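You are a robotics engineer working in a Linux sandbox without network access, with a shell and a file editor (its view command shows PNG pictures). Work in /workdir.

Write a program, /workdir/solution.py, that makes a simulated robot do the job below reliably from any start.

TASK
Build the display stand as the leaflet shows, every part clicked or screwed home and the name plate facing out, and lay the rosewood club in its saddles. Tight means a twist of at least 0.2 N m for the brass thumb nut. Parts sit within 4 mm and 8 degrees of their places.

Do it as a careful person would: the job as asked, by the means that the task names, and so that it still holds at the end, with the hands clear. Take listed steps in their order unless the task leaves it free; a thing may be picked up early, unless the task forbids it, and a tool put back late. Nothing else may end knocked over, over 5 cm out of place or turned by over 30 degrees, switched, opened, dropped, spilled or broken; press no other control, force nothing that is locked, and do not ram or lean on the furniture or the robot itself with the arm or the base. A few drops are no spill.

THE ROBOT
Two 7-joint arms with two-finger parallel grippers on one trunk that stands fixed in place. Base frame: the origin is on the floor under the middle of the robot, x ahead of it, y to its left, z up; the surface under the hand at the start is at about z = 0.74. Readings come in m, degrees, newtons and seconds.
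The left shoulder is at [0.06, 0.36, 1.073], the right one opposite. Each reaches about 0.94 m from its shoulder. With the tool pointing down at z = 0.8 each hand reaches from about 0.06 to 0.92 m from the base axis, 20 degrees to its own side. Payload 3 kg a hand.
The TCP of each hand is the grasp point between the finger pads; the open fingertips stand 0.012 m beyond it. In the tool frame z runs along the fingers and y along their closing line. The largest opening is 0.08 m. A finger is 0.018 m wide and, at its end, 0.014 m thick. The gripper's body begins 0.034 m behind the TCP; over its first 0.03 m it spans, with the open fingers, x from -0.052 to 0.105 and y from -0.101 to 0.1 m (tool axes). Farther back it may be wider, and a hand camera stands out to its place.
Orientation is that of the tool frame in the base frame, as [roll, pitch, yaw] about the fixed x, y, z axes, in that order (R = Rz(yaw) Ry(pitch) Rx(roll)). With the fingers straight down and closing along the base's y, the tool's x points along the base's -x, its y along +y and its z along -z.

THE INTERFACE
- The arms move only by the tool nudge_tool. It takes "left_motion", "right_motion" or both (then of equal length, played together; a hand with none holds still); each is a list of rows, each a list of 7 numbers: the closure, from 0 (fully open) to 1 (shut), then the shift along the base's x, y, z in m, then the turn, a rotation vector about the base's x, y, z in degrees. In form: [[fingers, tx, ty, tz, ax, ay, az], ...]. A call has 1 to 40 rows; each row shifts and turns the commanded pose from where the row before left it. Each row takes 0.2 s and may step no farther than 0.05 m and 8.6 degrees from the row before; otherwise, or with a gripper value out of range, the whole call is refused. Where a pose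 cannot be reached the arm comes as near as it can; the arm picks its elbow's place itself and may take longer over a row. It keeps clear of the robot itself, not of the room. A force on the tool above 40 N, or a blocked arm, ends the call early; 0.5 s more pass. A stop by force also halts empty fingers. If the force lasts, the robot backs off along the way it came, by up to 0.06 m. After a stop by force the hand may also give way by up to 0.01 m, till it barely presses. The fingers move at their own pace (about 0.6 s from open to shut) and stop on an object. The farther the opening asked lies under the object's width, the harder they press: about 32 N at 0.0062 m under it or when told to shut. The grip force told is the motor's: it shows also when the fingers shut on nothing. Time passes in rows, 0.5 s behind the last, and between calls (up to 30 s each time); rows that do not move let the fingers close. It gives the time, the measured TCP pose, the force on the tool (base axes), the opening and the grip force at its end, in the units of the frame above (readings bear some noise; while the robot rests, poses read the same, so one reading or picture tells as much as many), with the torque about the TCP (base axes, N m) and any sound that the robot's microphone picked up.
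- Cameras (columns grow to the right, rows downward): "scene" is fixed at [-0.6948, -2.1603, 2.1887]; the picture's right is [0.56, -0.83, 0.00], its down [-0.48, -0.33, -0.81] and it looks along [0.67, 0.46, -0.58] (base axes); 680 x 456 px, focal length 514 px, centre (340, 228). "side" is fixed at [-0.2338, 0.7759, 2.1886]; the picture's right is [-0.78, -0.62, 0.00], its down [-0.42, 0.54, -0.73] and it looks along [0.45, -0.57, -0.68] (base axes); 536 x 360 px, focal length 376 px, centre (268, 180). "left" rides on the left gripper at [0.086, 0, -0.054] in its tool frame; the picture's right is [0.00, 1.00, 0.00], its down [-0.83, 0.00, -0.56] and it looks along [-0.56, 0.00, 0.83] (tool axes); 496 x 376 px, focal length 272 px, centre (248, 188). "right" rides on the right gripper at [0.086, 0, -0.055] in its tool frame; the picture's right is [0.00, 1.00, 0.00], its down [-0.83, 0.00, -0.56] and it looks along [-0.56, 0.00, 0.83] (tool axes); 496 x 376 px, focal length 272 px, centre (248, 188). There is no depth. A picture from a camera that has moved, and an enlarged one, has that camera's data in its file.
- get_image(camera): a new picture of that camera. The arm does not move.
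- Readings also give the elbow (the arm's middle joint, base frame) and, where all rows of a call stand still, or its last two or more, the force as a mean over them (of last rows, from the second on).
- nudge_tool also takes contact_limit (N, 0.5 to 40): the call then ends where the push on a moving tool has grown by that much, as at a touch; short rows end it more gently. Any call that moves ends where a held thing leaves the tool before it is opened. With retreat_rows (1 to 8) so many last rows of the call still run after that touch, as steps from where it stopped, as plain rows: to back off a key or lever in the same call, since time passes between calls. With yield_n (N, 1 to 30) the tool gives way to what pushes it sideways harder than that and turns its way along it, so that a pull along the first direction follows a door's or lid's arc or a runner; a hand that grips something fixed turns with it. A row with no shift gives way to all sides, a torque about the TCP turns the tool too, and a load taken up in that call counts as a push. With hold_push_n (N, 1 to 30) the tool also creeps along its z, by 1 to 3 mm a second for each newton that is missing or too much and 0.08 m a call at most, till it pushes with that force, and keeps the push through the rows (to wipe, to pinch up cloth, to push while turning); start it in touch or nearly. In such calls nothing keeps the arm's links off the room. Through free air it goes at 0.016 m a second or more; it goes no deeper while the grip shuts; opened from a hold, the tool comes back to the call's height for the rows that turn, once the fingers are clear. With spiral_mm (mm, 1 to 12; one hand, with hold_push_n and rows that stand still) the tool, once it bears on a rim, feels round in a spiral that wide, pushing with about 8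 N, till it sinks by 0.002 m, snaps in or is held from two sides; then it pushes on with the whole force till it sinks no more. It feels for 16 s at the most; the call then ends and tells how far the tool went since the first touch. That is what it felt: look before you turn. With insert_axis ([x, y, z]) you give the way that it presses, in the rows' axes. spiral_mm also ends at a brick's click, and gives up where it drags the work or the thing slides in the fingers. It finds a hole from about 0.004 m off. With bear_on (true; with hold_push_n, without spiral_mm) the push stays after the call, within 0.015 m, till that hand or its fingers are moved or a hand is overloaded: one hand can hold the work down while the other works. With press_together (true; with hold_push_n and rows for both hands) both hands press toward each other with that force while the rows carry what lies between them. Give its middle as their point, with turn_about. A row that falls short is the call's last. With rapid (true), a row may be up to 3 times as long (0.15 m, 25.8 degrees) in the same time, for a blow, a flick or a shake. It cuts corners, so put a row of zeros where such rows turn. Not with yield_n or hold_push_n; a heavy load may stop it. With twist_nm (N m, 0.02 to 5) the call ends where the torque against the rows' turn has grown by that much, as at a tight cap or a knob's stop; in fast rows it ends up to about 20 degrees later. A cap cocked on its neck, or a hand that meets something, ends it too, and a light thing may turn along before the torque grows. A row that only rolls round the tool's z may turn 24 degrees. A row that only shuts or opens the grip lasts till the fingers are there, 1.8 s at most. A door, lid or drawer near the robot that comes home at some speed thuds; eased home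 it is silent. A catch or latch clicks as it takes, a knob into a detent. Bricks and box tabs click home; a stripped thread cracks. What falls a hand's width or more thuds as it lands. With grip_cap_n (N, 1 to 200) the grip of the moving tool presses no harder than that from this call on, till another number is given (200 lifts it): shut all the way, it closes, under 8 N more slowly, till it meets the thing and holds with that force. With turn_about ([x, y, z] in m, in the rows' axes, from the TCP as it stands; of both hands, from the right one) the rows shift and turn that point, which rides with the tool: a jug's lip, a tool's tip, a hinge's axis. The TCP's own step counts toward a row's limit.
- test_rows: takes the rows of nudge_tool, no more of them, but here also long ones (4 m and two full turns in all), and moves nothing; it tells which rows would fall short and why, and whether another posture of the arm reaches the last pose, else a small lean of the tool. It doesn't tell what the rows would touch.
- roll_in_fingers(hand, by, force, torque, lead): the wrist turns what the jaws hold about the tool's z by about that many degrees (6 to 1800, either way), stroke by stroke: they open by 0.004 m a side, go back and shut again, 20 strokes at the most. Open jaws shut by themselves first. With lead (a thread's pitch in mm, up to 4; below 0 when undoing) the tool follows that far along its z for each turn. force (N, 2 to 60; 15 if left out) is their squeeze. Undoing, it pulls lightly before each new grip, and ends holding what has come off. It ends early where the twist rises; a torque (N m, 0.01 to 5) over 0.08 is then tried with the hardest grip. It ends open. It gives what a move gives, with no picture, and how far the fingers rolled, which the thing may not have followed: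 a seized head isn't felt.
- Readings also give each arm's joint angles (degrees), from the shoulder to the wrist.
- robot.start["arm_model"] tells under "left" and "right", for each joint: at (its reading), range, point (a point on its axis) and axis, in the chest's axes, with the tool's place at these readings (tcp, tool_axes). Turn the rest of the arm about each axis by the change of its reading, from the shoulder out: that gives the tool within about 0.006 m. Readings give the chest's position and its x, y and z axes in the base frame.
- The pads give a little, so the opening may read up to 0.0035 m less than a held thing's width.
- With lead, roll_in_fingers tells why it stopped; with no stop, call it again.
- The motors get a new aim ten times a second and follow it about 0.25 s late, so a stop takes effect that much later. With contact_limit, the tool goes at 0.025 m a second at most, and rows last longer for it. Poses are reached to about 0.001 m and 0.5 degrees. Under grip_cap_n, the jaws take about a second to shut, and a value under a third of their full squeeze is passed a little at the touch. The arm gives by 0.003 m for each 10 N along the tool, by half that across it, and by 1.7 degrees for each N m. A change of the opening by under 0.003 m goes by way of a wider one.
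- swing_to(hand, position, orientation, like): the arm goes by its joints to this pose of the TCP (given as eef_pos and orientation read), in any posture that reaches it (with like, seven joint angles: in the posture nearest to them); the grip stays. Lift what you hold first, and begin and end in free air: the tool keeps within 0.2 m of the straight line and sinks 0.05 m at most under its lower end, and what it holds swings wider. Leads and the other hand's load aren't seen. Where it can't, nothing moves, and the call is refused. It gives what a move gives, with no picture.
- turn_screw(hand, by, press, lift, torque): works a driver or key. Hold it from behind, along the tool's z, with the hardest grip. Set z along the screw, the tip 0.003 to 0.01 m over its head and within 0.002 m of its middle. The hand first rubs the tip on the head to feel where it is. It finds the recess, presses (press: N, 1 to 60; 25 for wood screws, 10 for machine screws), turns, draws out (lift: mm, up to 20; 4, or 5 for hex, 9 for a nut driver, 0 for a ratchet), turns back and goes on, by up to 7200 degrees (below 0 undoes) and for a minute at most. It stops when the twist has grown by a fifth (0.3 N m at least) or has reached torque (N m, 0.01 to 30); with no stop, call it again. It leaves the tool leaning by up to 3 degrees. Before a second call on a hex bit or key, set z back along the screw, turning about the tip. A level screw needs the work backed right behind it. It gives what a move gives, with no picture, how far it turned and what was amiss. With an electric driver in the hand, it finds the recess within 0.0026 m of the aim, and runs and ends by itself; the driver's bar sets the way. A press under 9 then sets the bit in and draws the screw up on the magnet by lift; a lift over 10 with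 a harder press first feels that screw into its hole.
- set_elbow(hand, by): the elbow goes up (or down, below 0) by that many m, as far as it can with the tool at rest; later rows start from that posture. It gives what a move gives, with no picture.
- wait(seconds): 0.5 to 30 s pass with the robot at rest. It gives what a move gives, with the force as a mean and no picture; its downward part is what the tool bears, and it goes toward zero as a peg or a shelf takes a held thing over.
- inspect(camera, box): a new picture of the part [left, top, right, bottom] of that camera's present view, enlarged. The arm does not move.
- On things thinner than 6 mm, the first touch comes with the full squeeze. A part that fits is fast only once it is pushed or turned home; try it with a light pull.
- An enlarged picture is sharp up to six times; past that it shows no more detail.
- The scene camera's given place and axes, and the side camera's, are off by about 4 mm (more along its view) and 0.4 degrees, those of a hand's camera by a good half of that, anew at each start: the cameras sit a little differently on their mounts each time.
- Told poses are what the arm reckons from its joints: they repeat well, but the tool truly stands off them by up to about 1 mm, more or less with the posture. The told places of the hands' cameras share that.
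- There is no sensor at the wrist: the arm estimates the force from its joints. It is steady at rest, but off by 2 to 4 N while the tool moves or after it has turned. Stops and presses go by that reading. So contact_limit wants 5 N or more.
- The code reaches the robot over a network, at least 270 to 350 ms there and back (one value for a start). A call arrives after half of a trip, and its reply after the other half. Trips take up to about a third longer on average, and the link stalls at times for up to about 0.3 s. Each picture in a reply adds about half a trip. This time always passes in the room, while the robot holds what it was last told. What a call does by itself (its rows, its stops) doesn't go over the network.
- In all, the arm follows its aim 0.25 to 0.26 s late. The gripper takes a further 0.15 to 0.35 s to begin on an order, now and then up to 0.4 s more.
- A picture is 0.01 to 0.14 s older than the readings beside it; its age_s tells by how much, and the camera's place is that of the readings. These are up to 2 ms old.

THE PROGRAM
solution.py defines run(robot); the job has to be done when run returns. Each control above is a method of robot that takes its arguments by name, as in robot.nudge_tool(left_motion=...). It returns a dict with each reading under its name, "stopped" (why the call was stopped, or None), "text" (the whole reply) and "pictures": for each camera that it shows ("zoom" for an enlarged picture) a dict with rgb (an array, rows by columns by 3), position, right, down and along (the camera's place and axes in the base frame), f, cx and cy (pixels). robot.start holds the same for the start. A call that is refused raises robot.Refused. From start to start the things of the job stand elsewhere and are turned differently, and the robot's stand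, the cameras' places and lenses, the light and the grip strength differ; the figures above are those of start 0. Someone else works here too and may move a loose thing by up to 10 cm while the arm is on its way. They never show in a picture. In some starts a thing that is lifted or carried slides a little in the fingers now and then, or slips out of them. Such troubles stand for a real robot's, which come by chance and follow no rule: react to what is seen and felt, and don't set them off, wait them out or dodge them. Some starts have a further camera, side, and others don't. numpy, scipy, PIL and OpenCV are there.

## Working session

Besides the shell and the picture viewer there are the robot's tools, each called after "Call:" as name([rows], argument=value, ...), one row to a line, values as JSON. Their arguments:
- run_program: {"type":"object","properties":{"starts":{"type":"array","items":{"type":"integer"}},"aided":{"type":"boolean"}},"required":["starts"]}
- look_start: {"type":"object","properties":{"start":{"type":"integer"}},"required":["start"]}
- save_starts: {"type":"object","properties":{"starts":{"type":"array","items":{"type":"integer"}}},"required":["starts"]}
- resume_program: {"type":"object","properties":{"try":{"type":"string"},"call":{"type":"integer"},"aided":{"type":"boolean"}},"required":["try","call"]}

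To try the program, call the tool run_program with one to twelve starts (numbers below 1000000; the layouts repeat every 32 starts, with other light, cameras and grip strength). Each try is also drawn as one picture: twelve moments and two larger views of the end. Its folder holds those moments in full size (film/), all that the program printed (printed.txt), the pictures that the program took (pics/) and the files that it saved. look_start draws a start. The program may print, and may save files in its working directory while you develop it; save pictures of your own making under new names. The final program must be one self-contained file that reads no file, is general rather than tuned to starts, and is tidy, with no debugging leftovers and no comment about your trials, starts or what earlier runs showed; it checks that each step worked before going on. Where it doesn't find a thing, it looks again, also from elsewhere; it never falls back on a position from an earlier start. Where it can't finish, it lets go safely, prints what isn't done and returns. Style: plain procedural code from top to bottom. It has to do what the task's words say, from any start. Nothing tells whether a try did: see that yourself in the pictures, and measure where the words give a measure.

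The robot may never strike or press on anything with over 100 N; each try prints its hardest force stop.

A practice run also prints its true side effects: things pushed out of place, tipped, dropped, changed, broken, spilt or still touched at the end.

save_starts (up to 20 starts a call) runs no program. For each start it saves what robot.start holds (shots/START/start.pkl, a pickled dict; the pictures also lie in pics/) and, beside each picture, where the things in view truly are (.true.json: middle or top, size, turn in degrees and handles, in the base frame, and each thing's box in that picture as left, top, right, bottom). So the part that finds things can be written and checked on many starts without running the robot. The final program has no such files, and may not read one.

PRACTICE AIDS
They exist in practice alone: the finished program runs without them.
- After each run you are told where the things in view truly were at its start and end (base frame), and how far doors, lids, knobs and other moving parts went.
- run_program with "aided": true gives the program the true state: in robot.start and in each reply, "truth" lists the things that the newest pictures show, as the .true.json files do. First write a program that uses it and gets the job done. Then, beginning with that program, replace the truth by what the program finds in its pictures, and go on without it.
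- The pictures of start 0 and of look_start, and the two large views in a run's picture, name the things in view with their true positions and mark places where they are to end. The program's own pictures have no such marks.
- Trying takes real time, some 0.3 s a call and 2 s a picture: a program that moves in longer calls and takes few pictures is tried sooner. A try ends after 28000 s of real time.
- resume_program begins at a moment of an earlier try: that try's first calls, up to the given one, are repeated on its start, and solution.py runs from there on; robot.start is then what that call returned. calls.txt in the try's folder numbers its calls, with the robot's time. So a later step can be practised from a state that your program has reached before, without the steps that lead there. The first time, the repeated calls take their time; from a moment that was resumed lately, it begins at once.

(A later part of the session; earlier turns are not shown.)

```bash
cd /workdir && ls && wc -l src/*.py && cat build.py && cat src/a_frames.py src/b_shapes.py
```

```text
ba.py
build.py
cal31_left.npy
cal31_right.npy
clubfit.py
dev.py
dims.py
fing.py
fing2.py
fingfit.pkl
fingpts.pkl
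geo.py
lib0.py
m.png
m2.png
m3.png
map0.png
map1.png
maps.py
mont.py
o1.txt
pics
rows.pkl
rows32.pkl
rows33.pkl
rows38.pkl
runs
shots
sol.py
solution.py
src
src_v1
start0
t.py
t10.py
t11.py
t2.py
t3.py
t4.py
t5.py
t6.py
t7.py
t8.py
t9.py
t_mech.py
t_survey.py
tab.py
vis.py
x_hand.py
x_nut.py
x_pull.py
   67 src/a_frames.py
  254 src/b_shapes.py
  115 src/c_arms.py
  226 src/d_vision.py
   94 src/dev_tools.py
  167 src/e_finding.py
  141 src/f_planning.py
  148 src/g_looking.py
  222 src/h_steps.py
 1434 total
import sys,glob,re
# build.py final | build.py dev [extra files...]
mode=sys.argv[1]
files=sorted(glob.glob('/workdir/src/[a-z]_*.py'))
parts=[open(f).read().rstrip('\n') for f in files]
if mode!='final': parts+= [open('/workdir/src/dev_tools.py').read()]+[open(f).read() for f in sys.argv[2:]]
text='\n\n\n'.join(parts)+'\n'
if mode=='final': text=''.join(l for l in text.splitlines(True) if not l.rstrip().endswith('# DEV'))
open('/workdir/solution.py' if mode!='lib' else '/workdir/sol.py','w').write(text)
"""Builds the display stand in the order of its leaflet and lays the club in its saddles.

Both hand cameras survey the table. Each part is then looked at closely, picked up (and passed to the other
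hand by way of the table if one arm can't reach both of its places), sighted over its seat, pushed or screwed
home, and checked. Lengths are in m and angles in degrees, but the parts' shapes are given in mm.
"""
import itertools

import cv2
import numpy as np
from scipy.interpolate import CubicSpline
from scipy.spatial.transform import Rotation

MM = 0.001
UP = np.array([0.0, 0.0, 1.0])
HANDS = ('left', 'right')
SIDE = {'left': 1, 'right': -1}

cell = {}  # the robot, its last readings and all that is known about the table


# ---------------------------------------------------------------- frames

def frame(position=(0, 0, 0), rotation=np.eye(3)):
    pose = np.eye(4)
    pose[:3, :3], pose[:3, 3] = rotation, position
    return pose


def turn(axes, degrees):
    return Rotation.from_euler(axes, degrees, degrees=True).as_matrix()


def inverse(pose):
    return np.linalg.inv(pose)


def carry_points(pose, points):
    return np.asarray(points) @ pose[:3, :3].T + pose[:3, 3]


def shifted(pose, offset):
    return frame(pose[:3, 3] + offset, pose[:3, :3])


def unit(vectors):
    return vectors / (np.linalg.norm(vectors, axis=-1, keepdims=True) + 1e-12)


def heading(vector):
    return np.degrees(np.arctan2(vector[1], vector[0]))


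def wrap(degrees, period=360):
    return (degrees + period / 2) % period - period / 2


def lean(pose):
    return np.degrees(np.arccos(np.clip(pose[2, 2], -1, 1)))


def apart(pose, other):
    return np.linalg.norm(pose[:3, 3] - other[:3, 3])


def turn_between(pose, other):
    return Rotation.from_matrix(other[:3, :3] @ pose[:3, :3].T).as_rotvec(degrees=True)
# ---------------------------------------------------------------- shapes
# An edge point is a row of: place, tangent, the normals of its two faces, radius of its rounding.
# A solid is a row of: centre, half sizes, radius of its upright corners, radius added all round.

def line(start, end, face_a, face_b, rounding=0.0, spacing=1.5):
    start, end = np.array(start, float), np.array(end, float)
    length = np.linalg.norm(end - start)
    count = int(np.clip(length / spacing, 3, 14 + length / 12))
    share = 0.5 + (np.arange(count) - (count - 1) / 2) / count * (1 - min(0.25, 1.5 / length))
    rest = np.r_[unit(end - start), face_a, face_b, rounding * MM]
    return np.c_[(start + share[:, None] * (end - start)) * MM, np.tile(rest, (count, 1))]


def rim(x, y, z, width, depth, up=1, side=1, rounding=0.0):
    """A level rectangle between a face that looks up or down and walls that look outward (side 1) or hide (0)."""
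    corners = [(x + a * (width / 2 - rounding), y + b * (depth / 2 - rounding), z - up * rounding)
               for a, b in ((-1, -1), (1, -1), (1, 1), (-1, 1))]
    walls = [(0, -side, 0), (side, 0, 0), (0, side, 0), (-side, 0, 0)]
    return np.vstack([line(corners[i], corners[(i + 1) % 4], (0, 0, up), walls[i], rounding) for i in range(4)])


def posts(x, y, low, high, width, depth, rounding=0.0):
    """The four upright edges of a block; with a rounding of half its width, the outline of a cylinder."""
    spots = [(a, b, x + a * (width / 2 - rounding), y + b * (depth / 2 - rounding)) for a in (-1, 1) for b in (-1, 1)]
    return np.vstack([line((u, v, low), (u, v, high), (a, 0, 0), (0, b, 0), rounding) for a, b, u, v in spots])


def ring(x, y, z, radius, up=1, side=1):
    angles = np.linspace(0, 2 * np.pi, int(16 + 2.4 * radius), endpoint=False)
    cos, sin, nil = np.cos(angles), np.sin(angles), np.zeros_like(angles)
    places = np.c_[x + radius * cos, y + radius * sin, z + nil] * MM
    return np.c_[places, -sin, cos, nil, nil, nil, up + nil, side * cos, side * sin, nil, nil]


def tube(places, tangents, radii):
    """The outline of a round body, from points on its spine."""
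    level = unit(np.cross(tangents, UP))
    upper = np.cross(level, tangents)
    return np.vstack([np.c_[places * MM, tangents, a * level, b * upper, radii * MM] for a in (-1, 1) for b in (-1, 1)])


def ball(x, y, z, radius):
    angles = np.linspace(0, np.pi, 24, endpoint=False)
    return tube(np.tile([x, y, z], (24, 1)), np.c_[np.cos(angles), np.sin(angles), 0 * angles], np.full(24, radius))


def block(x, y, low, high, width, depth, corner=0.0):
    return np.array([x, y, (low + high) / 2, width / 2, depth / 2, (high - low) / 2, corner, 0]) * MM


def drum(x, y, low, high, radius):
    return block(x, y, low, high, 2 * radius, 2 * radius, radius)


def bead(x, y, z, radius):
    return np.array([x, y, z, 0, 0, 0, 0, radius]) * MM


def distance_to(solids, points):
    """The signed distance from each point to the nearest of the solids."""
    x, y, z = (np.abs(points[..., None, i] - solids[:, i]) - solids[:, 3 + i] for i in range(3))
    x, y = x + solids[:, 6], y + solids[:, 6]
    across = np.hypot(np.maximum(x, 0), np.maximum(y, 0)) + np.minimum(np.maximum(x, y), 0) - solids[:, 6]
    outside = np.hypot(np.maximum(across, 0), np.maximum(z, 0))
    return (outside + np.minimum(np.maximum(across, z), 0) - solids[:, 7]).min(-1)


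def spots(xs, ys, zs):
    return np.array(list(itertools.product(xs, ys, zs)), float) * MM


def round_spots(radius, z):
    return ring(0, 0, z, radius)[::3, :3]


def skin(low, high, spacing):
    """Points all over the faces of a box."""
    points = spots(*(np.linspace(a, b, int(np.ceil((b - a) / spacing)) + 1) for a, b in zip(low, high)))
    return points[((points == points.min(0)) | (points == points.max(0))).any(1)]


def shape(edges, solids, stuff, marks, period, **facts):
    """marks are points that show the colour of its stuff; period is the least turn that leaves it the same."""
    solids = np.array(solids)
    extent = solids[:, 3:6] + solids[:, 7:]
    bounds = np.array([(solids[:, :3] - extent).min(0), (solids[:, :3] + extent).max(0)])
    return dict(dict(floors=(0, 4)), edges=np.vstack(edges), solids=solids, bounds=bounds, stuff=stuff, marks=marks,
                period=period, **facts)


def plinth_shape():
    edges = [rim(0, 0, 0, 458, 128), rim(0, 0, -24, 470, 140, -1), rim(0, -44, 0, 111.2, 7.2, 1, 0),
             rim(-175, 12, 0, 12.8, 18.8, 1, 0), rim(175, 12, 0, 20.8, 28.8, 1, 0)]
    solids = [block(0, 0, -24, 0, 458, 128), block(0, 0, -24, -12, 470, 140)]
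    for side in (-1, 1):
        edges += [ring(110 * side, -42, 0, 4.4, 1, 0), ring(85 * side, 12, 24.2, 2.95),
                  posts(85 * side, 12, 1, 16, 8, 8, 4)]
        solids += [drum(85 * side, 12, 0, 24, 3.7)]
    return shape(edges, solids, 'walnut', spots((-210, -140, 140, 210), (-50, 0, 50), (0,)), 360, floors=(24,))


def leaflet_shape():
    edges = [line((-210, -96, 3), (210, -96, 3), (0, -0.9, 0.45), UP)]
    edges += [line((x, -96, 3), (x, 38, 265), (0, -0.9, 0.45), UP) for x in (-210, 210)]
    edges += [line((x, -86, 1), (x, 0, 1), UP, UP) for x in (-210, 210)]
    solids = [block(0, 0.255 * (z + 12), z, z + 12, 418, 192 - 0.51 * (z + 12)) for z in range(0, 264, 12)]
    return shape(edges, solids, 'paper', np.vstack([spots(range(-200, 201, 25), (y,), (z,)) for y, z in ((-93, 9), (-86, 22))]), 360, floors=(0,))


def tray_shape(width, depth, edges, fittings):
    walls = [block(a * (width - 3) / 2, 0, 0, 12, 3, depth) for a in (-1, 1)]
    walls += [block(0, a * (depth - 3) / 2, 0, 12, width, 3) for a in (-1, 1)]
    return shape([rim(0, 0, 12, width, depth), rim(0, 0, 0, width, depth, -1)] + edges,
                 [block(0, 0, 0, 4, width, depth)] + walls + fittings,
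                 'plastic', spots((-70, 0, 70), (-145, -80, -20, 40, 90, 148), (4,)), 360, floors=(0,))


def brass_tray_shape():
    sockets = (-3, -135), (52, -122)
    fittings = [drum(52, y, 0, 18, 3) for y in (124, 62, 0, -60)] + [drum(x, y, 0, 15, 9) for x, y in sockets]
    fittings += [block(-42, y, 0, 11, 64, 8) for y in (-41, 89)]
    return tray_shape(180, 330, [ring(x, y, 15, r) for x, y in sockets for r in (4.6, 9)], fittings)


def pillar_tray_shape():
    fittings = [(-45, 116, 32, 39), (42, 116, 40, 49), (0, -115, 130, 20)]
    return tray_shape(170, 320, [rim(x, y, 16, width, depth) for x, y, width, depth in fittings],
                      [block(x, y, 0, 16, width, depth) for x, y, width, depth in fittings])


def pillar_shape(width, depth, tenon_width, tenon_depth):
    edges = [rim(0, 0, 74, tenon_width - 2.4, tenon_depth - 2.4), rim(0, 0, 73, tenon_width, tenon_depth),
             posts(0, 0, 67, 73, tenon_width, tenon_depth), rim(0, 0, 66.5, tenon_width, tenon_depth, 1, 0),
             rim(0, 0, 66.5, width, depth, 1, 1, 2), posts(0, 0, 14, 64, width, depth, 2),
             rim(0, 0, 11.5, width, depth, -1, 1, 2), posts(0, 0, 1, 11.5, tenon_width, tenon_depth)]
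    solids = [block(0, 0, 12, 66, width - 0.6, depth - 0.6, 2), block(0, 0, 0, 73, tenon_width, tenon_depth)]
    marks = np.vstack([spots((-width / 2, width / 2), (0,), (25, 50)), spots((0,), (-depth / 2, depth / 2), (25, 50))])
    return shape(edges, solids, 'walnut', marks, 180, widths={0: depth, 90: width}, handles=[(0, 0, 55), (0, 0, 64)])


def saddle_shape(width, depth):
    edges = [rim(0, 0, 10, width, depth, 0), posts(0, 0, 0, 10, width, depth), rim(0, 0, 0, width, depth, -1),
             rim(0, 0, 14, width, depth, 1, 1, 1)]
    solids = [block(0, 0, 0, 13.5, width - 0.6, depth - 0.6)]
    for y in (3.5 - depth / 2, depth / 2 - 3.5):
        edges += [rim(0, y, 25, width, 7, 1, 1, 2), posts(0, y, 15, 23, width, 7, 2)]
        solids += [block(0, y, 13, 24.4, width - 0.6, 6.4)]
    marks = spots((-width / 4, width / 4), (-depth / 5, 0, depth / 5), (14,))
    widths = {0: depth, 90: width} if depth < 70 else {90: width}
    return shape(edges, solids, 'tan leather', marks, 180, widths=widths, handles=[(0, 0, 13), (0, 0, 17)])


def club_shape():
    knots = np.array([[-238, 9, 13, 11.7], [-200, 9.2, 13.2, 10.7], [-150, 9.6, 13.4, 10.9], [-75, 11, 13.9, 11.6],
                      [0, 14.1, 14.5, 12.5], [60, 17.6, 15.2, 13.8], [110, 21.6, 16, 15.5], [150, 23, 18.1, 18.8],
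                      [185, 23.1, 21.2, 22], [210, 20.3, 25.7, 22.5]])
    spline, stations = CubicSpline(knots[:, 0], knots), np.linspace(-238, 205, 45)
    spine = spline(stations)
    edges = [tube(spine[:, :3], unit(spline(stations, 1)[:, :3]), spine[:, 3]), ball(217.5, -12.6, 34.3, 33.1)]
    solids = [bead(*point) for point in spine] + [bead(217.5, -12.6, 34.3, 33.1)]
    marks = (spine[:, :3] + spine[:, 3:] * UP)[::3] * MM
    return shape(edges, solids, 'rosewood', marks, 360, floors=(0,), widths={0: 34, 180: 34}, handles=[(95, 20.4, 16)])


SHAPES = {
    'plinth': plinth_shape(),
    'leaflet': leaflet_shape(),
    'brass tray': brass_tray_shape(),
    'pillar tray': pillar_tray_shape(),
    'club': club_shape(),
    'panel': shape([rim(0, 0, 8, 230, 52), rim(0, 0, 0, 230, 52, -1), ring(0, 0, 8, 18.5, 1, 0),
                    ring(-85, 0, 8, 4.4, 1, 0), ring(85, 0, 8, 4.4, 1, 0)], [block(0, 0, 0, 8, 230, 52)],
                   'red leather', spots((-105, -60, -35, 35, 60, 105), (-12, 12), (8,)), 180, floors=(0, 11),
                   widths={0: 52}, handles=[(0, 0, 13.5), (35, 0, 13.5), (-35, 0, 13.5)]),
    'plate': shape([rim(0, 0, 40, 110, 6), posts(0, 0, 12, 40, 110, 6)], [block(0, 0, 0, 40, 110, 6)],
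                   'brass', spots(range(-50, 51, 10), (0,), (40,)), 360, widths={0: 6, 180: 6},
                   handles=[(x, 0, z) for z in (34, 43) for x in (0, -35, 35)]),
    'washer': shape([ring(0, 0, 8, 18), ring(0, 0, 9, 5, 1, 0), ring(0, 0, 0, 18, -1), posts(0, 0, 0, 8, 36, 36, 18)],
                    [drum(0, 0, 0, 8, 18)], 'silver', round_spots(11, 8.7), 0, widths={0: 36}, handles=[(0, 0, 12.7)]),
    'nut': shape([ring(0, 0, 13, 13.5), ring(0, 0, 0, 13.5, -1), posts(0, 0, 0, 13, 27, 27, 13.5)],
                 [drum(0, 0, 0, 13, 13.3), drum(0, 0, 13, 16, 6)], 'brass', round_spots(8, 16), 0,
                 widths={0: 27}, handles=[(0, 0, 14)]),
    'token': shape([ring(0, 0, 22, 17), ring(0, 0, 21, 18), ring(0, 0, 1, 18, -1), posts(0, 0, 1, 21, 36, 36, 18)],
                   [drum(0, 0, 0, 21, 18)], 'pale wood', round_spots(15, 22), 0, widths={0: 36}, handles=[(0, 0, 21.5)]),
    'concho': shape([ring(0, 0, 17.5, 14), ring(0, 0, 8, 14, -1), posts(0, 0, 8, 17.5, 28, 28, 14), ring(0, 0, 25, 4.65)],
                    [drum(0, 0, 0, 8, 4), drum(0, 0, 8, 17.5, 14), drum(0, 0, 17, 20.5, 10), drum(0, 0, 17, 25, 4.6)],
                    'turquoise', round_spots(1.5, 26.5), 0, widths={0: 28}, handles=[(0, 0, 24)]),
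    'slim pillar': pillar_shape(24, 30, 12, 18),
    'stout pillar': pillar_shape(32, 40, 20, 28),
    'small saddle': saddle_shape(30, 58),
    'large saddle': saddle_shape(56, 96),
}

# The range of each stuff's colour: red less green and green less blue, as shares of their sum, and brightness.
COLOURS = {
    'table top': ((0.0, 0.17), (0.06, 0.22), (80, 255)),
    'walnut': ((0.05, 0.30), (0.0, 0.18), (25, 170)),
    'paper': ((-0.03, 0.07), (-0.04, 0.035), (110, 255)),
    'plastic': ((-0.04, 0.06), (-0.06, 0.05), (30, 170)),
    'rosewood': ((0.08, 0.40), (-0.02, 0.12), (30, 170)),
    'red leather': ((0.22, 0.55), (-0.03, 0.12), (40, 190)),
    'brass': ((0.01, 0.25), (0.08, 0.28), (60, 240)),
    'silver': ((-0.02, 0.13), (-0.05, 0.05), (80, 255)),
    'pale wood': ((0.01, 0.20), (0.03, 0.15), (70, 245)),
    'turquoise': ((-0.22, -0.03), (-0.04, 0.08), (80, 245)),
    'tan leather': ((0.06, 0.26), (0.08, 0.20), (70, 220)),
}

# The leaflet's steps: the part, where its foot ends up (mm from the middle of the plinth's top, x to the right
# and y to the back), and how far above that it first meets its stud, hole or tenon.
STEPS = [
    ('panel', (0, 12, 0), 24.5),
    ('washer', (85, 12, 8), 16.5), ('washer', (-85, 12, 8), 16.5),
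    ('nut', (85, 12, 17), 8.7), ('nut', (-85, 12, 17), 8.7),
    ('token', (0, 12, 0), 8),
    ('plate', (0, -44, -12), 12),
    ('concho', (110, -42, -10), 10), ('concho', (-110, -42, -10), 10),
    ('slim pillar', (-175, 12, -11.5), 11.5), ('stout pillar', (175, 12, -11.5), 11.5),
    ('small saddle', (-175, 12, 55), 7.5), ('large saddle', (175, 12, 55), 7.5),
    ('club', (-23.5, 8.5, 68), 11),
]


def make_thing(kind, pose):
    return dict(kind=kind, model=SHAPES[kind], pose=pose)


def others_than(*things):
    return [other for other in cell['things'] if not any(other is thing for thing in things)]


def corners(thing, margin=0.0):
    low, high = thing['model']['bounds']
    return carry_points(thing['pose'], list(itertools.product(*zip(low - margin, high + margin))))


def middle(thing):
    return corners(thing).mean(0)


def body_points(model, spacing=6):
    points = spots(*(np.linspace(a, b, int((b - a) / spacing) + 2) for a, b in model['bounds'].T / MM))
    return points[distance_to(model['solids'], points) < 0.001]


def distance_from(things, points, limit=0.03):
    """The signed distance from each point to the nearest of the things, or the limit if that is less."""
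    nearest = np.full(len(points), limit)
    for thing in things:
        local, (low, high) = carry_points(inverse(thing['pose']), points), thing['model']['bounds']
        near = np.all((local > low - limit) & (local < high + limit), axis=1)
        if near.any():
            nearest[near] = np.minimum(nearest[near], distance_to(thing['model']['solids'], local[near]))
    return nearest
```

```bash
cd /workdir && cat src/c_arms.py src/d_vision.py
```

```text
# ---------------------------------------------------------------- the arms

FINGERS_DOWN = np.diag([-1.0, 1.0, -1.0])
WIDEST = 0.08
WRIST_MIDDLE = -45


def tool_pose(position, yaw, pitch=0.0, roll=0.0):
    """Fingers down; at yaw 0 the camera is on the robot's side, and a pitch tips the fingers away from it."""
    tilt = Rotation.from_rotvec([roll, -pitch, 0], degrees=True).as_matrix()
    return frame(position, turn('z', yaw) @ tilt @ FINGERS_DOWN)


def yaw_at(hand, pose, wrist):
    return heading(pose[:3, 3] - cell['shoulder'][hand]) + wrist * SIDE[hand]


def tool_angles(hand, pose, wrist=WRIST_MIDDLE):
    """Yaw, pitch and roll, with the yaw counted within the turn that keeps the last joint nearest to wrist."""
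    rotation = pose[:3, :3] @ FINGERS_DOWN
    yaw = heading((rotation[0, 0] + rotation[1, 1], rotation[1, 0] - rotation[0, 1]))
    roll, pitch, _ = Rotation.from_matrix(turn('z', -yaw) @ rotation).as_rotvec(degrees=True)
    expected = yaw_at(hand, pose, wrist)
    return np.array([expected + wrap(yaw - expected), -pitch, roll])


def reading(hand, name):
    return np.array(cell['reading'][f'{hand}_{name}'])


def tool(hand):
    return frame(reading(hand, 'eef_pos'), turn('xyz', reading(hand, 'orientation')))


def finger_gap(hand):
    return float(reading(hand, 'finger_gap'))


def command(name, **arguments):
    cell['reading'] = reply = getattr(cell['robot'], name)(**arguments)
    trace(name, arguments, reply)  # DEV
    for thing in cell['things']:
        if 'held' in thing:
            thing['pose'] = tool(thing['hand']) @ thing['held']
    return reply


def rows_through(hand, goals, pace, turn_pace=8):
    rows, last = [], tool(hand)
    start = np.r_[last[:3, 3], tool_angles(hand, last, reading(hand, 'joint angles')[6])]
    for goal in goals:
        change = np.r_[goal[:3, 3], tool_angles(hand, goal)] - start
        count = int(max(np.linalg.norm(change[:3]) / pace, np.abs(change[3:]).sum() / turn_pace)) + 1
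        for step in range(1, count + 1):
            between = start + change * step / count
            pose = tool_pose(between[:3], *between[3:])
            rows.append([cell['closure'][hand], *(pose[:3, 3] - last[:3, 3]), *turn_between(last, pose)])
            last = pose
        start = start + change
    return np.array(rows).tolist()


def still_rows(hand, count):
    return [[cell['closure'][hand], 0, 0, 0, 0, 0, 0]] * count


def nudge(hand, rows, **options):
    return command('nudge_tool', **{f'{hand}_motion': rows}, **options)


def move(hand, *goals, pace=0.04, settle=2, **options):
    """Takes the tool through the goals in straight lines; tells whether it came to the last of them."""
    rows = rows_through(hand, goals, pace) + still_rows(hand, settle)
    for first in range(0, len(rows), 40):
        if nudge(hand, rows[first:first + 40], **options)['stopped']:
            return False
    return apart(tool(hand), goals[-1]) < 0.004 and np.linalg.norm(turn_between(tool(hand), goals[-1])) < 3


def can_follow(hand, goals):
    for pace in (0.05, 0.08, 0.12, 0.2, 0.4):
        rows = rows_through(hand, goals, pace, 250 * pace)
        if len(rows) <= 40:
            text = cell['robot'].test_rows(**{f'{hand}_motion': rows})['text']  # DEV
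            if 'every row is in reach' not in text: print('    test', hand, len(rows), text[:260])  # DEV
            return 'every row is in reach' in text  # DEV
            return 'every row is in reach' in cell['robot'].test_rows(**{f'{hand}_motion': rows})['text']
    return False


def ask_gap(hand, gap):
    """Sets the opening that the next rows will ask for."""
    cell['closure'][hand] = float(np.clip(1 - gap / WIDEST, 0, 1))


def set_gap(hand, gap):
    ask_gap(hand, gap)
    nudge(hand, still_rows(hand, 1))
    return finger_gap(hand)


def reach_margin(hand, pose):
    """How far, in m, the wrist is from the nearer bound of the shell that it can move in."""
    along, shoulder = pose[:3, 2], cell['shoulder'][hand]
    flange = pose[:3, 3] - 0.207 * along
    inward = shoulder - flange
    stretch = np.linalg.norm(flange + 0.088 * unit(inward - along * (inward @ along)) - shoulder)
    return min(0.712 - stretch, stretch - 0.228)


def arm_ease(hand, pose):
    """1 where the arm takes the pose with ease, 0 at its limits."""
    wrist = abs(tool_angles(hand, pose)[0] - yaw_at(hand, pose, WRIST_MIDDLE))
    camera = np.linalg.norm((carry_points(pose, (0.105, 0, -0.09)) - cell['shoulder'][hand])[:2])
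    return min(reach_margin(hand, pose) / 0.025, (160 - wrist) / 25, (camera - 0.19) / 0.04, 1 - wrist / 3000)
# ---------------------------------------------------------------- pictures, and fitting shapes to them

FOOTPRINT = np.array([(x, y, z) for x in (-1, 1) for y in (-1, 1) for z in (-1, 1)])


def finger_edges(gap):
    """The sharp edges of both fingertips that a hand's own camera sees, in the tool frame."""
    ends = [((8.88, 9.51, 8.42), (9.09, 9.41, -5.66)), ((9.6, 8.07, -5.7), (-8.36, 8.06, -5.76)),
            ((10.58, 1.4, 8.36), (8.32, 8.95, 10.55)), ((-8.37, 0.15, -5.35), (-8.54, 6.98, -5.46)),
            ((8.68, 14.44, 8.33), (8.9, 14.43, -5.18))]
    edges = np.vstack([line(start, end, (1, 0, 0), (0, 0, -1), spacing=0.7) for start, end in ends])
    edges[:, 1] += gap / 2
    return np.vstack([edges, edges * np.r_[1, -1, 1, 1, -1, np.ones(8)]])


def finger_mask(view, gap):
    """True where the hand's own fingers don't hide the room."""
    mask = np.ones(view['image'].shape[:2], np.uint8)
    for side in (-1, 1):
        tip = FOOTPRINT * (10.5, 8, 9.5) + (0.5, 7.3, 2.5)
        shank = np.vstack([FOOTPRINT * (10, 4, 1) + (0, 11, -6), FOOTPRINT * (13, 13, 1) + (0, 24, -46)])
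        for box in (tip, shank):
            pixels = project(view, carry_points(view['tool'], (box * MM + (0, gap / 2, 0)) * (1, side, 1)))
            cv2.fillConvexPoly(mask, cv2.convexHull(pixels.astype(np.int32)), 0)
    return mask > 0


def make_view(hand, picture, tool_now, gap):
    image = cv2.GaussianBlur(picture['rgb'].astype(np.float32), (0, 0), 0.8)
    view = dict(image=image, tool=tool_now, pose=tool_now @ cell['mount'][hand], f=picture['f'],
                centre=np.array([picture['cx'], picture['cy']]), gap=gap)
    view['clear'] = finger_mask(view, gap)
    return view


def take_view(hand, around=None):
    """A picture from a hand's camera, enlarged so that it just holds the given points if there are any."""
    if around is None:
        picture = cell['robot'].get_image(camera=hand)['pictures'][hand]
    else:
        f, size = cell['lens'][hand]
        pixels = project(dict(pose=tool(hand) @ cell['mount'][hand], f=f, centre=size / 2), around)
        low, high = np.clip(pixels.min(0), 0, size), np.clip(pixels.max(0), 0, size)
        half = size / 2 * max(((high - low) / size).max(), 0.2)
        middle = np.clip((low + high) / 2, half, size - half)
        box = np.r_[middle - half, middle + half].round().astype(int).tolist()
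        picture = cell['robot'].inspect(camera=hand, box=box)['pictures']['zoom']
    view = make_view(hand, picture, tool(hand), finger_gap(hand))
    keep(view, picture, hand)  # DEV
    return view


def project(view, points):
    seen = (np.asarray(points) - view['pose'][:3, 3]) @ view['pose'][:3, :3]
    return view['centre'] + view['f'] * seen[..., :2] / np.maximum(seen[..., 2:], 1e-3)


def sample(image, pixels):
    """The image's values at an array of rows of pixel places."""
    spots = np.clip(pixels - 0.5, -1e4, 1e4).astype(np.float32)
    return cv2.remap(image, spots[..., 0], spots[..., 1], cv2.INTER_LINEAR, borderMode=cv2.BORDER_REPLICATE)


def in_view(view, pixels, margin=3):
    height, width = view['clear'].shape
    inside = np.all((pixels > margin) & (pixels < np.array([width, height]) - margin), axis=-1)
    columns, rows = np.clip(pixels, 0, (width - 1, height - 1)).astype(int).transpose(-1, *range(pixels.ndim - 1))
    return inside & view['clear'][rows, columns]


def hidden_by(model, points, eye):
    """Which points have the shape between them and the eye, all given in the shape's own frame."""
    rays = unit(eye - points) + 1e-9
    crossings = (model['bounds'][:, None] - points) / rays
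    enter = np.maximum(crossings.min(0).max(1), 0.0015)
    leave = np.minimum(crossings.max(0).min(1), np.linalg.norm(eye - points, axis=1))
    hidden = enter < leave
    if hidden.any():
        probes = points[hidden] + rays[hidden] * np.geomspace(enter[hidden], leave[hidden], 18)[..., None]
        hidden[hidden] = distance_to(model['solids'], probes).min(0) < -0.0003
    return hidden


def outline(model, pose, eye):
    """The places and tangents, in the shape's own frame, of its edges that show from eye."""
    eye, edges = carry_points(inverse(pose), eye), model['edges']
    rays, rounding = unit(eye - edges[:, :3]), edges[:, 12:]
    face_a, face_b = (edges[:, 6:9] * rays).sum(1), (edges[:, 9:12] * rays).sum(1)
    outward = unit(np.cross(edges[:, 3:6], rays))
    outward *= np.sign((outward * (edges[:, 6:9] + edges[:, 9:12])).sum(1, keepdims=True))
    places = edges[:, :3] + outward * rounding / np.sqrt(1 - (rounding / np.linalg.norm(eye - edges[:, :3], axis=1)[:, None]) ** 2)
    shown = np.where(rounding[:, 0] > 0, face_a * face_b < 0, np.maximum(face_a, face_b) > 0.1)
    shown &= np.abs((edges[:, 3:6] * rays).sum(1)) < 0.95
    places, tangents = places[shown], edges[shown, 3:6]
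    free = ~hidden_by(model, places, eye)
    return places[free], tangents[free]


def in_sight(view, points, others):
    """Which points are in the picture, and neither behind the fingers nor behind one of the other things."""
    free = in_view(view, project(view, points))
    for other in others:
        into = inverse(other['pose'])
        free[free] = ~hidden_by(other['model'], carry_points(into, points[free]), carry_points(into, view['pose'][:3, 3]))
    return free


def visible_edges(thing, view, others):
    places, tangents = outline(thing['model'], thing['pose'], view['pose'][:3, 3])
    free = in_sight(view, carry_points(thing['pose'], places), others)
    return places[free], tangents[free]


def search_edges(view, points, tangents, reach):
    """Seeks the likeliest step in colour across each edge point, up to reach (m) to each side.

    Gives the gap to it in m at the point's depth, how that gap changes as the point moves, and the step's strength.
    """
    pixels = project(view, points)
    along = unit(project(view, points + 1e-4 * tangents) - pixels)
    across = np.c_[-along[:, 1], along[:, 0]]
    seen = (points - view['pose'][:3, 3]) @ view['pose'][:3, :3]
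    scale = view['f'] / seen[:, 2]
    span = max(reach * np.median(scale), 1.5)
    steps = np.arange(-np.ceil(span) - 1, np.ceil(span) + 1.1, 0.5)
    lines = pixels[:, None] + steps[:, None] * across[:, None]
    profile = sum(sample(view['image'], lines + shift * along[:, None]) for shift in (-1.5, 0, 1.5)) / 3
    slope = np.linalg.norm(profile[:, 2:] - profile[:, :-2], axis=2) / np.sqrt(profile[:, 1:-1].mean(2) / 128 + 0.15)
    before, middle, after, steps = slope[:, :-2], slope[:, 1:-1], slope[:, 2:], steps[2:-2]
    merit = np.sqrt(middle) * ((middle >= before) & (middle >= after)) * np.exp(-(steps / span) ** 2)
    best = np.arange(len(points)), merit.argmax(1)
    bend = np.minimum(before[best] - 2 * middle[best] + after[best], -1e-6)
    found = steps[best[1]] + 0.5 * np.clip(0.5 * (before[best] - after[best]) / bend, -1, 1)
    gradient = np.c_[across, -(across * seen[:, :2]).sum(1) / seen[:, 2]] @ view['pose'][:3, :3].T
    return found / scale, gradient, middle[best] * (merit[best] > 0), scale


def draw_onto(pose, shown, doubt, reaches):
    """Draws a pose onto the edges in the pictures; gives it with the share of the edges that were found.

    shown lists (view, places, tangents). doubt tells how far the pose may be off: along its own axes in mm,
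    and about them in degrees. reaches are the search widths of the rounds, in mm.
    """
    shown = [entry for entry in shown if len(entry[1]) > 5]
    if not shown:
        return pose, 0.0
    doubt, moved = np.r_[np.array(doubt[:3]) * MM, np.radians(doubt[3:])], np.zeros(6)
    for reach in reaches:
        gaps, slopes, strengths, blurs = [], [], [], []
        for view, places, tangents in shown:
            gap, gradient, strength, scale = search_edges(
                view, carry_points(pose, places), tangents @ pose[:3, :3].T, reach * MM)
            gradient = gradient @ pose[:3, :3]
            gaps.append(gap)
            slopes.append(np.c_[gradient, np.cross(places, gradient)])
            strengths.append(strength)
            blurs.append(np.hypot(0.5 / scale, 0.15 * MM))
        gaps, slopes, strengths, blurs = map(np.concatenate, (gaps, slopes, strengths, blurs))
        trust, spread = np.clip((strengths - 2) / 8, 0, 1), np.maximum(blurs, 0.25 * reach * MM)
        step = np.zeros(6)
        for _ in range(5):
            weights = 0.2 * trust / (spread ** 2 + (gaps - slopes @ step) ** 2)
            step = np.linalg.solve(slopes.T * weights @ slopes + np.diag(doubt ** -2),
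                                   slopes.T * weights @ gaps - moved * doubt ** -2)
        moved += step
        pose = pose @ frame(step[:3], Rotation.from_rotvec(step[3:]).as_matrix())
    return pose, float(np.mean(trust * np.exp(-0.5 * ((gaps - slopes @ step) / (1.3 * blurs)) ** 2)))


def fit(thing, views, others, doubt, reaches=(4, 2.5, 1.5, 1), nudges=()):
    """The pose near the thing's own that suits the views best, and the share of its edges that show there.

    nudges are further poses to begin from, given in the thing's own frame.
    """
    shown = [(view, *visible_edges(thing, view, others)) for view in views]
    starts = [thing['pose']] + [thing['pose'] @ nudge for nudge in nudges]
    return max((draw_onto(start, shown, doubt, reaches) for start in starts), key=lambda found: found[1])


def tint_error(colours, stuff):
    """How far each colour lies outside the range of a stuff; 1 is far."""
    (red, green, blue), (low, high) = np.moveaxis(colours, -1, 0), np.transpose(COLOURS[stuff])
    total = red + green + blue + 1
    seen = np.stack([(red - green) / total, (green - blue) / total, total / 3], -1)
    cell['seen'] = seen  # DEV
    return (np.maximum(np.maximum(low - seen, seen - high), 0) / (0.05, 0.05, 50)).sum(-1)


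def colour_error(thing, views, others):
    points, colours = carry_points(thing['pose'], thing['model']['marks']), []
    for view in views:
        free = in_sight(view, points, [thing] + others)
        colours += list(sample(view['image'], project(view, points)[None])[0][free])
    return float(tint_error(np.median(colours, axis=0), thing['model']['stuff'])) if colours else 0.5


def corrected_mount(mount, views):
    """The camera's true place on its hand, going by where the fingers show in close views."""
    into, shown = inverse(mount), []
    for view in views:
        edges = finger_edges(view['gap'])
        own = dict(view, pose=np.eye(4), clear=np.ones_like(view['clear']))
        places = carry_points(into, edges[:, :3])
        inside = in_view(own, project(own, places), margin=25)
        shown.append((own, places[inside], edges[inside, 3:6] @ into[:3, :3].T))
    starts = itertools.product((-2.5, 0, 2.5), (-2.5, 0, 2.5), (-4, 0, 4))
    fits = [draw_onto(frame(np.array(start) * MM), shown, (3, 3, 3, 0.25, 0.25, 0.25), (2, 1.2, 0.8, 0.5, 0.4))
            for start in starts]
    error, share = max(fits, key=lambda found: found[1])
    return mount @ inverse(error), share


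def calibrate(hand):
    start = cell['robot'].start
    picture = start['pictures'][hand]
    told = frame(picture['position'], np.transpose([picture['right'], picture['down'], picture['along']]))
    cell['mount'][hand] = inverse(frame(start[f'{hand}_eef_pos'], turn('xyz', start[f'{hand}_orientation']))) @ told
    cell['lens'][hand] = picture['f'], np.array(picture['rgb'].shape[1::-1], float)
    views = []
    for gap, sides in ((0.016, [(-1, 1)]), (WIDEST, [(-1,), (1,)])):
        gap = set_gap(hand, gap)
        tip = FOOTPRINT * 0.015 + (0, gap / 2 + 0.007, 0.003)
        for group in sides:
            views.append(take_view(hand, carry_points(tool(hand), np.vstack([tip * (1, side, 1) for side in group]))))
    cell['mount'][hand], share = corrected_mount(cell['mount'][hand], views)
    return share
```

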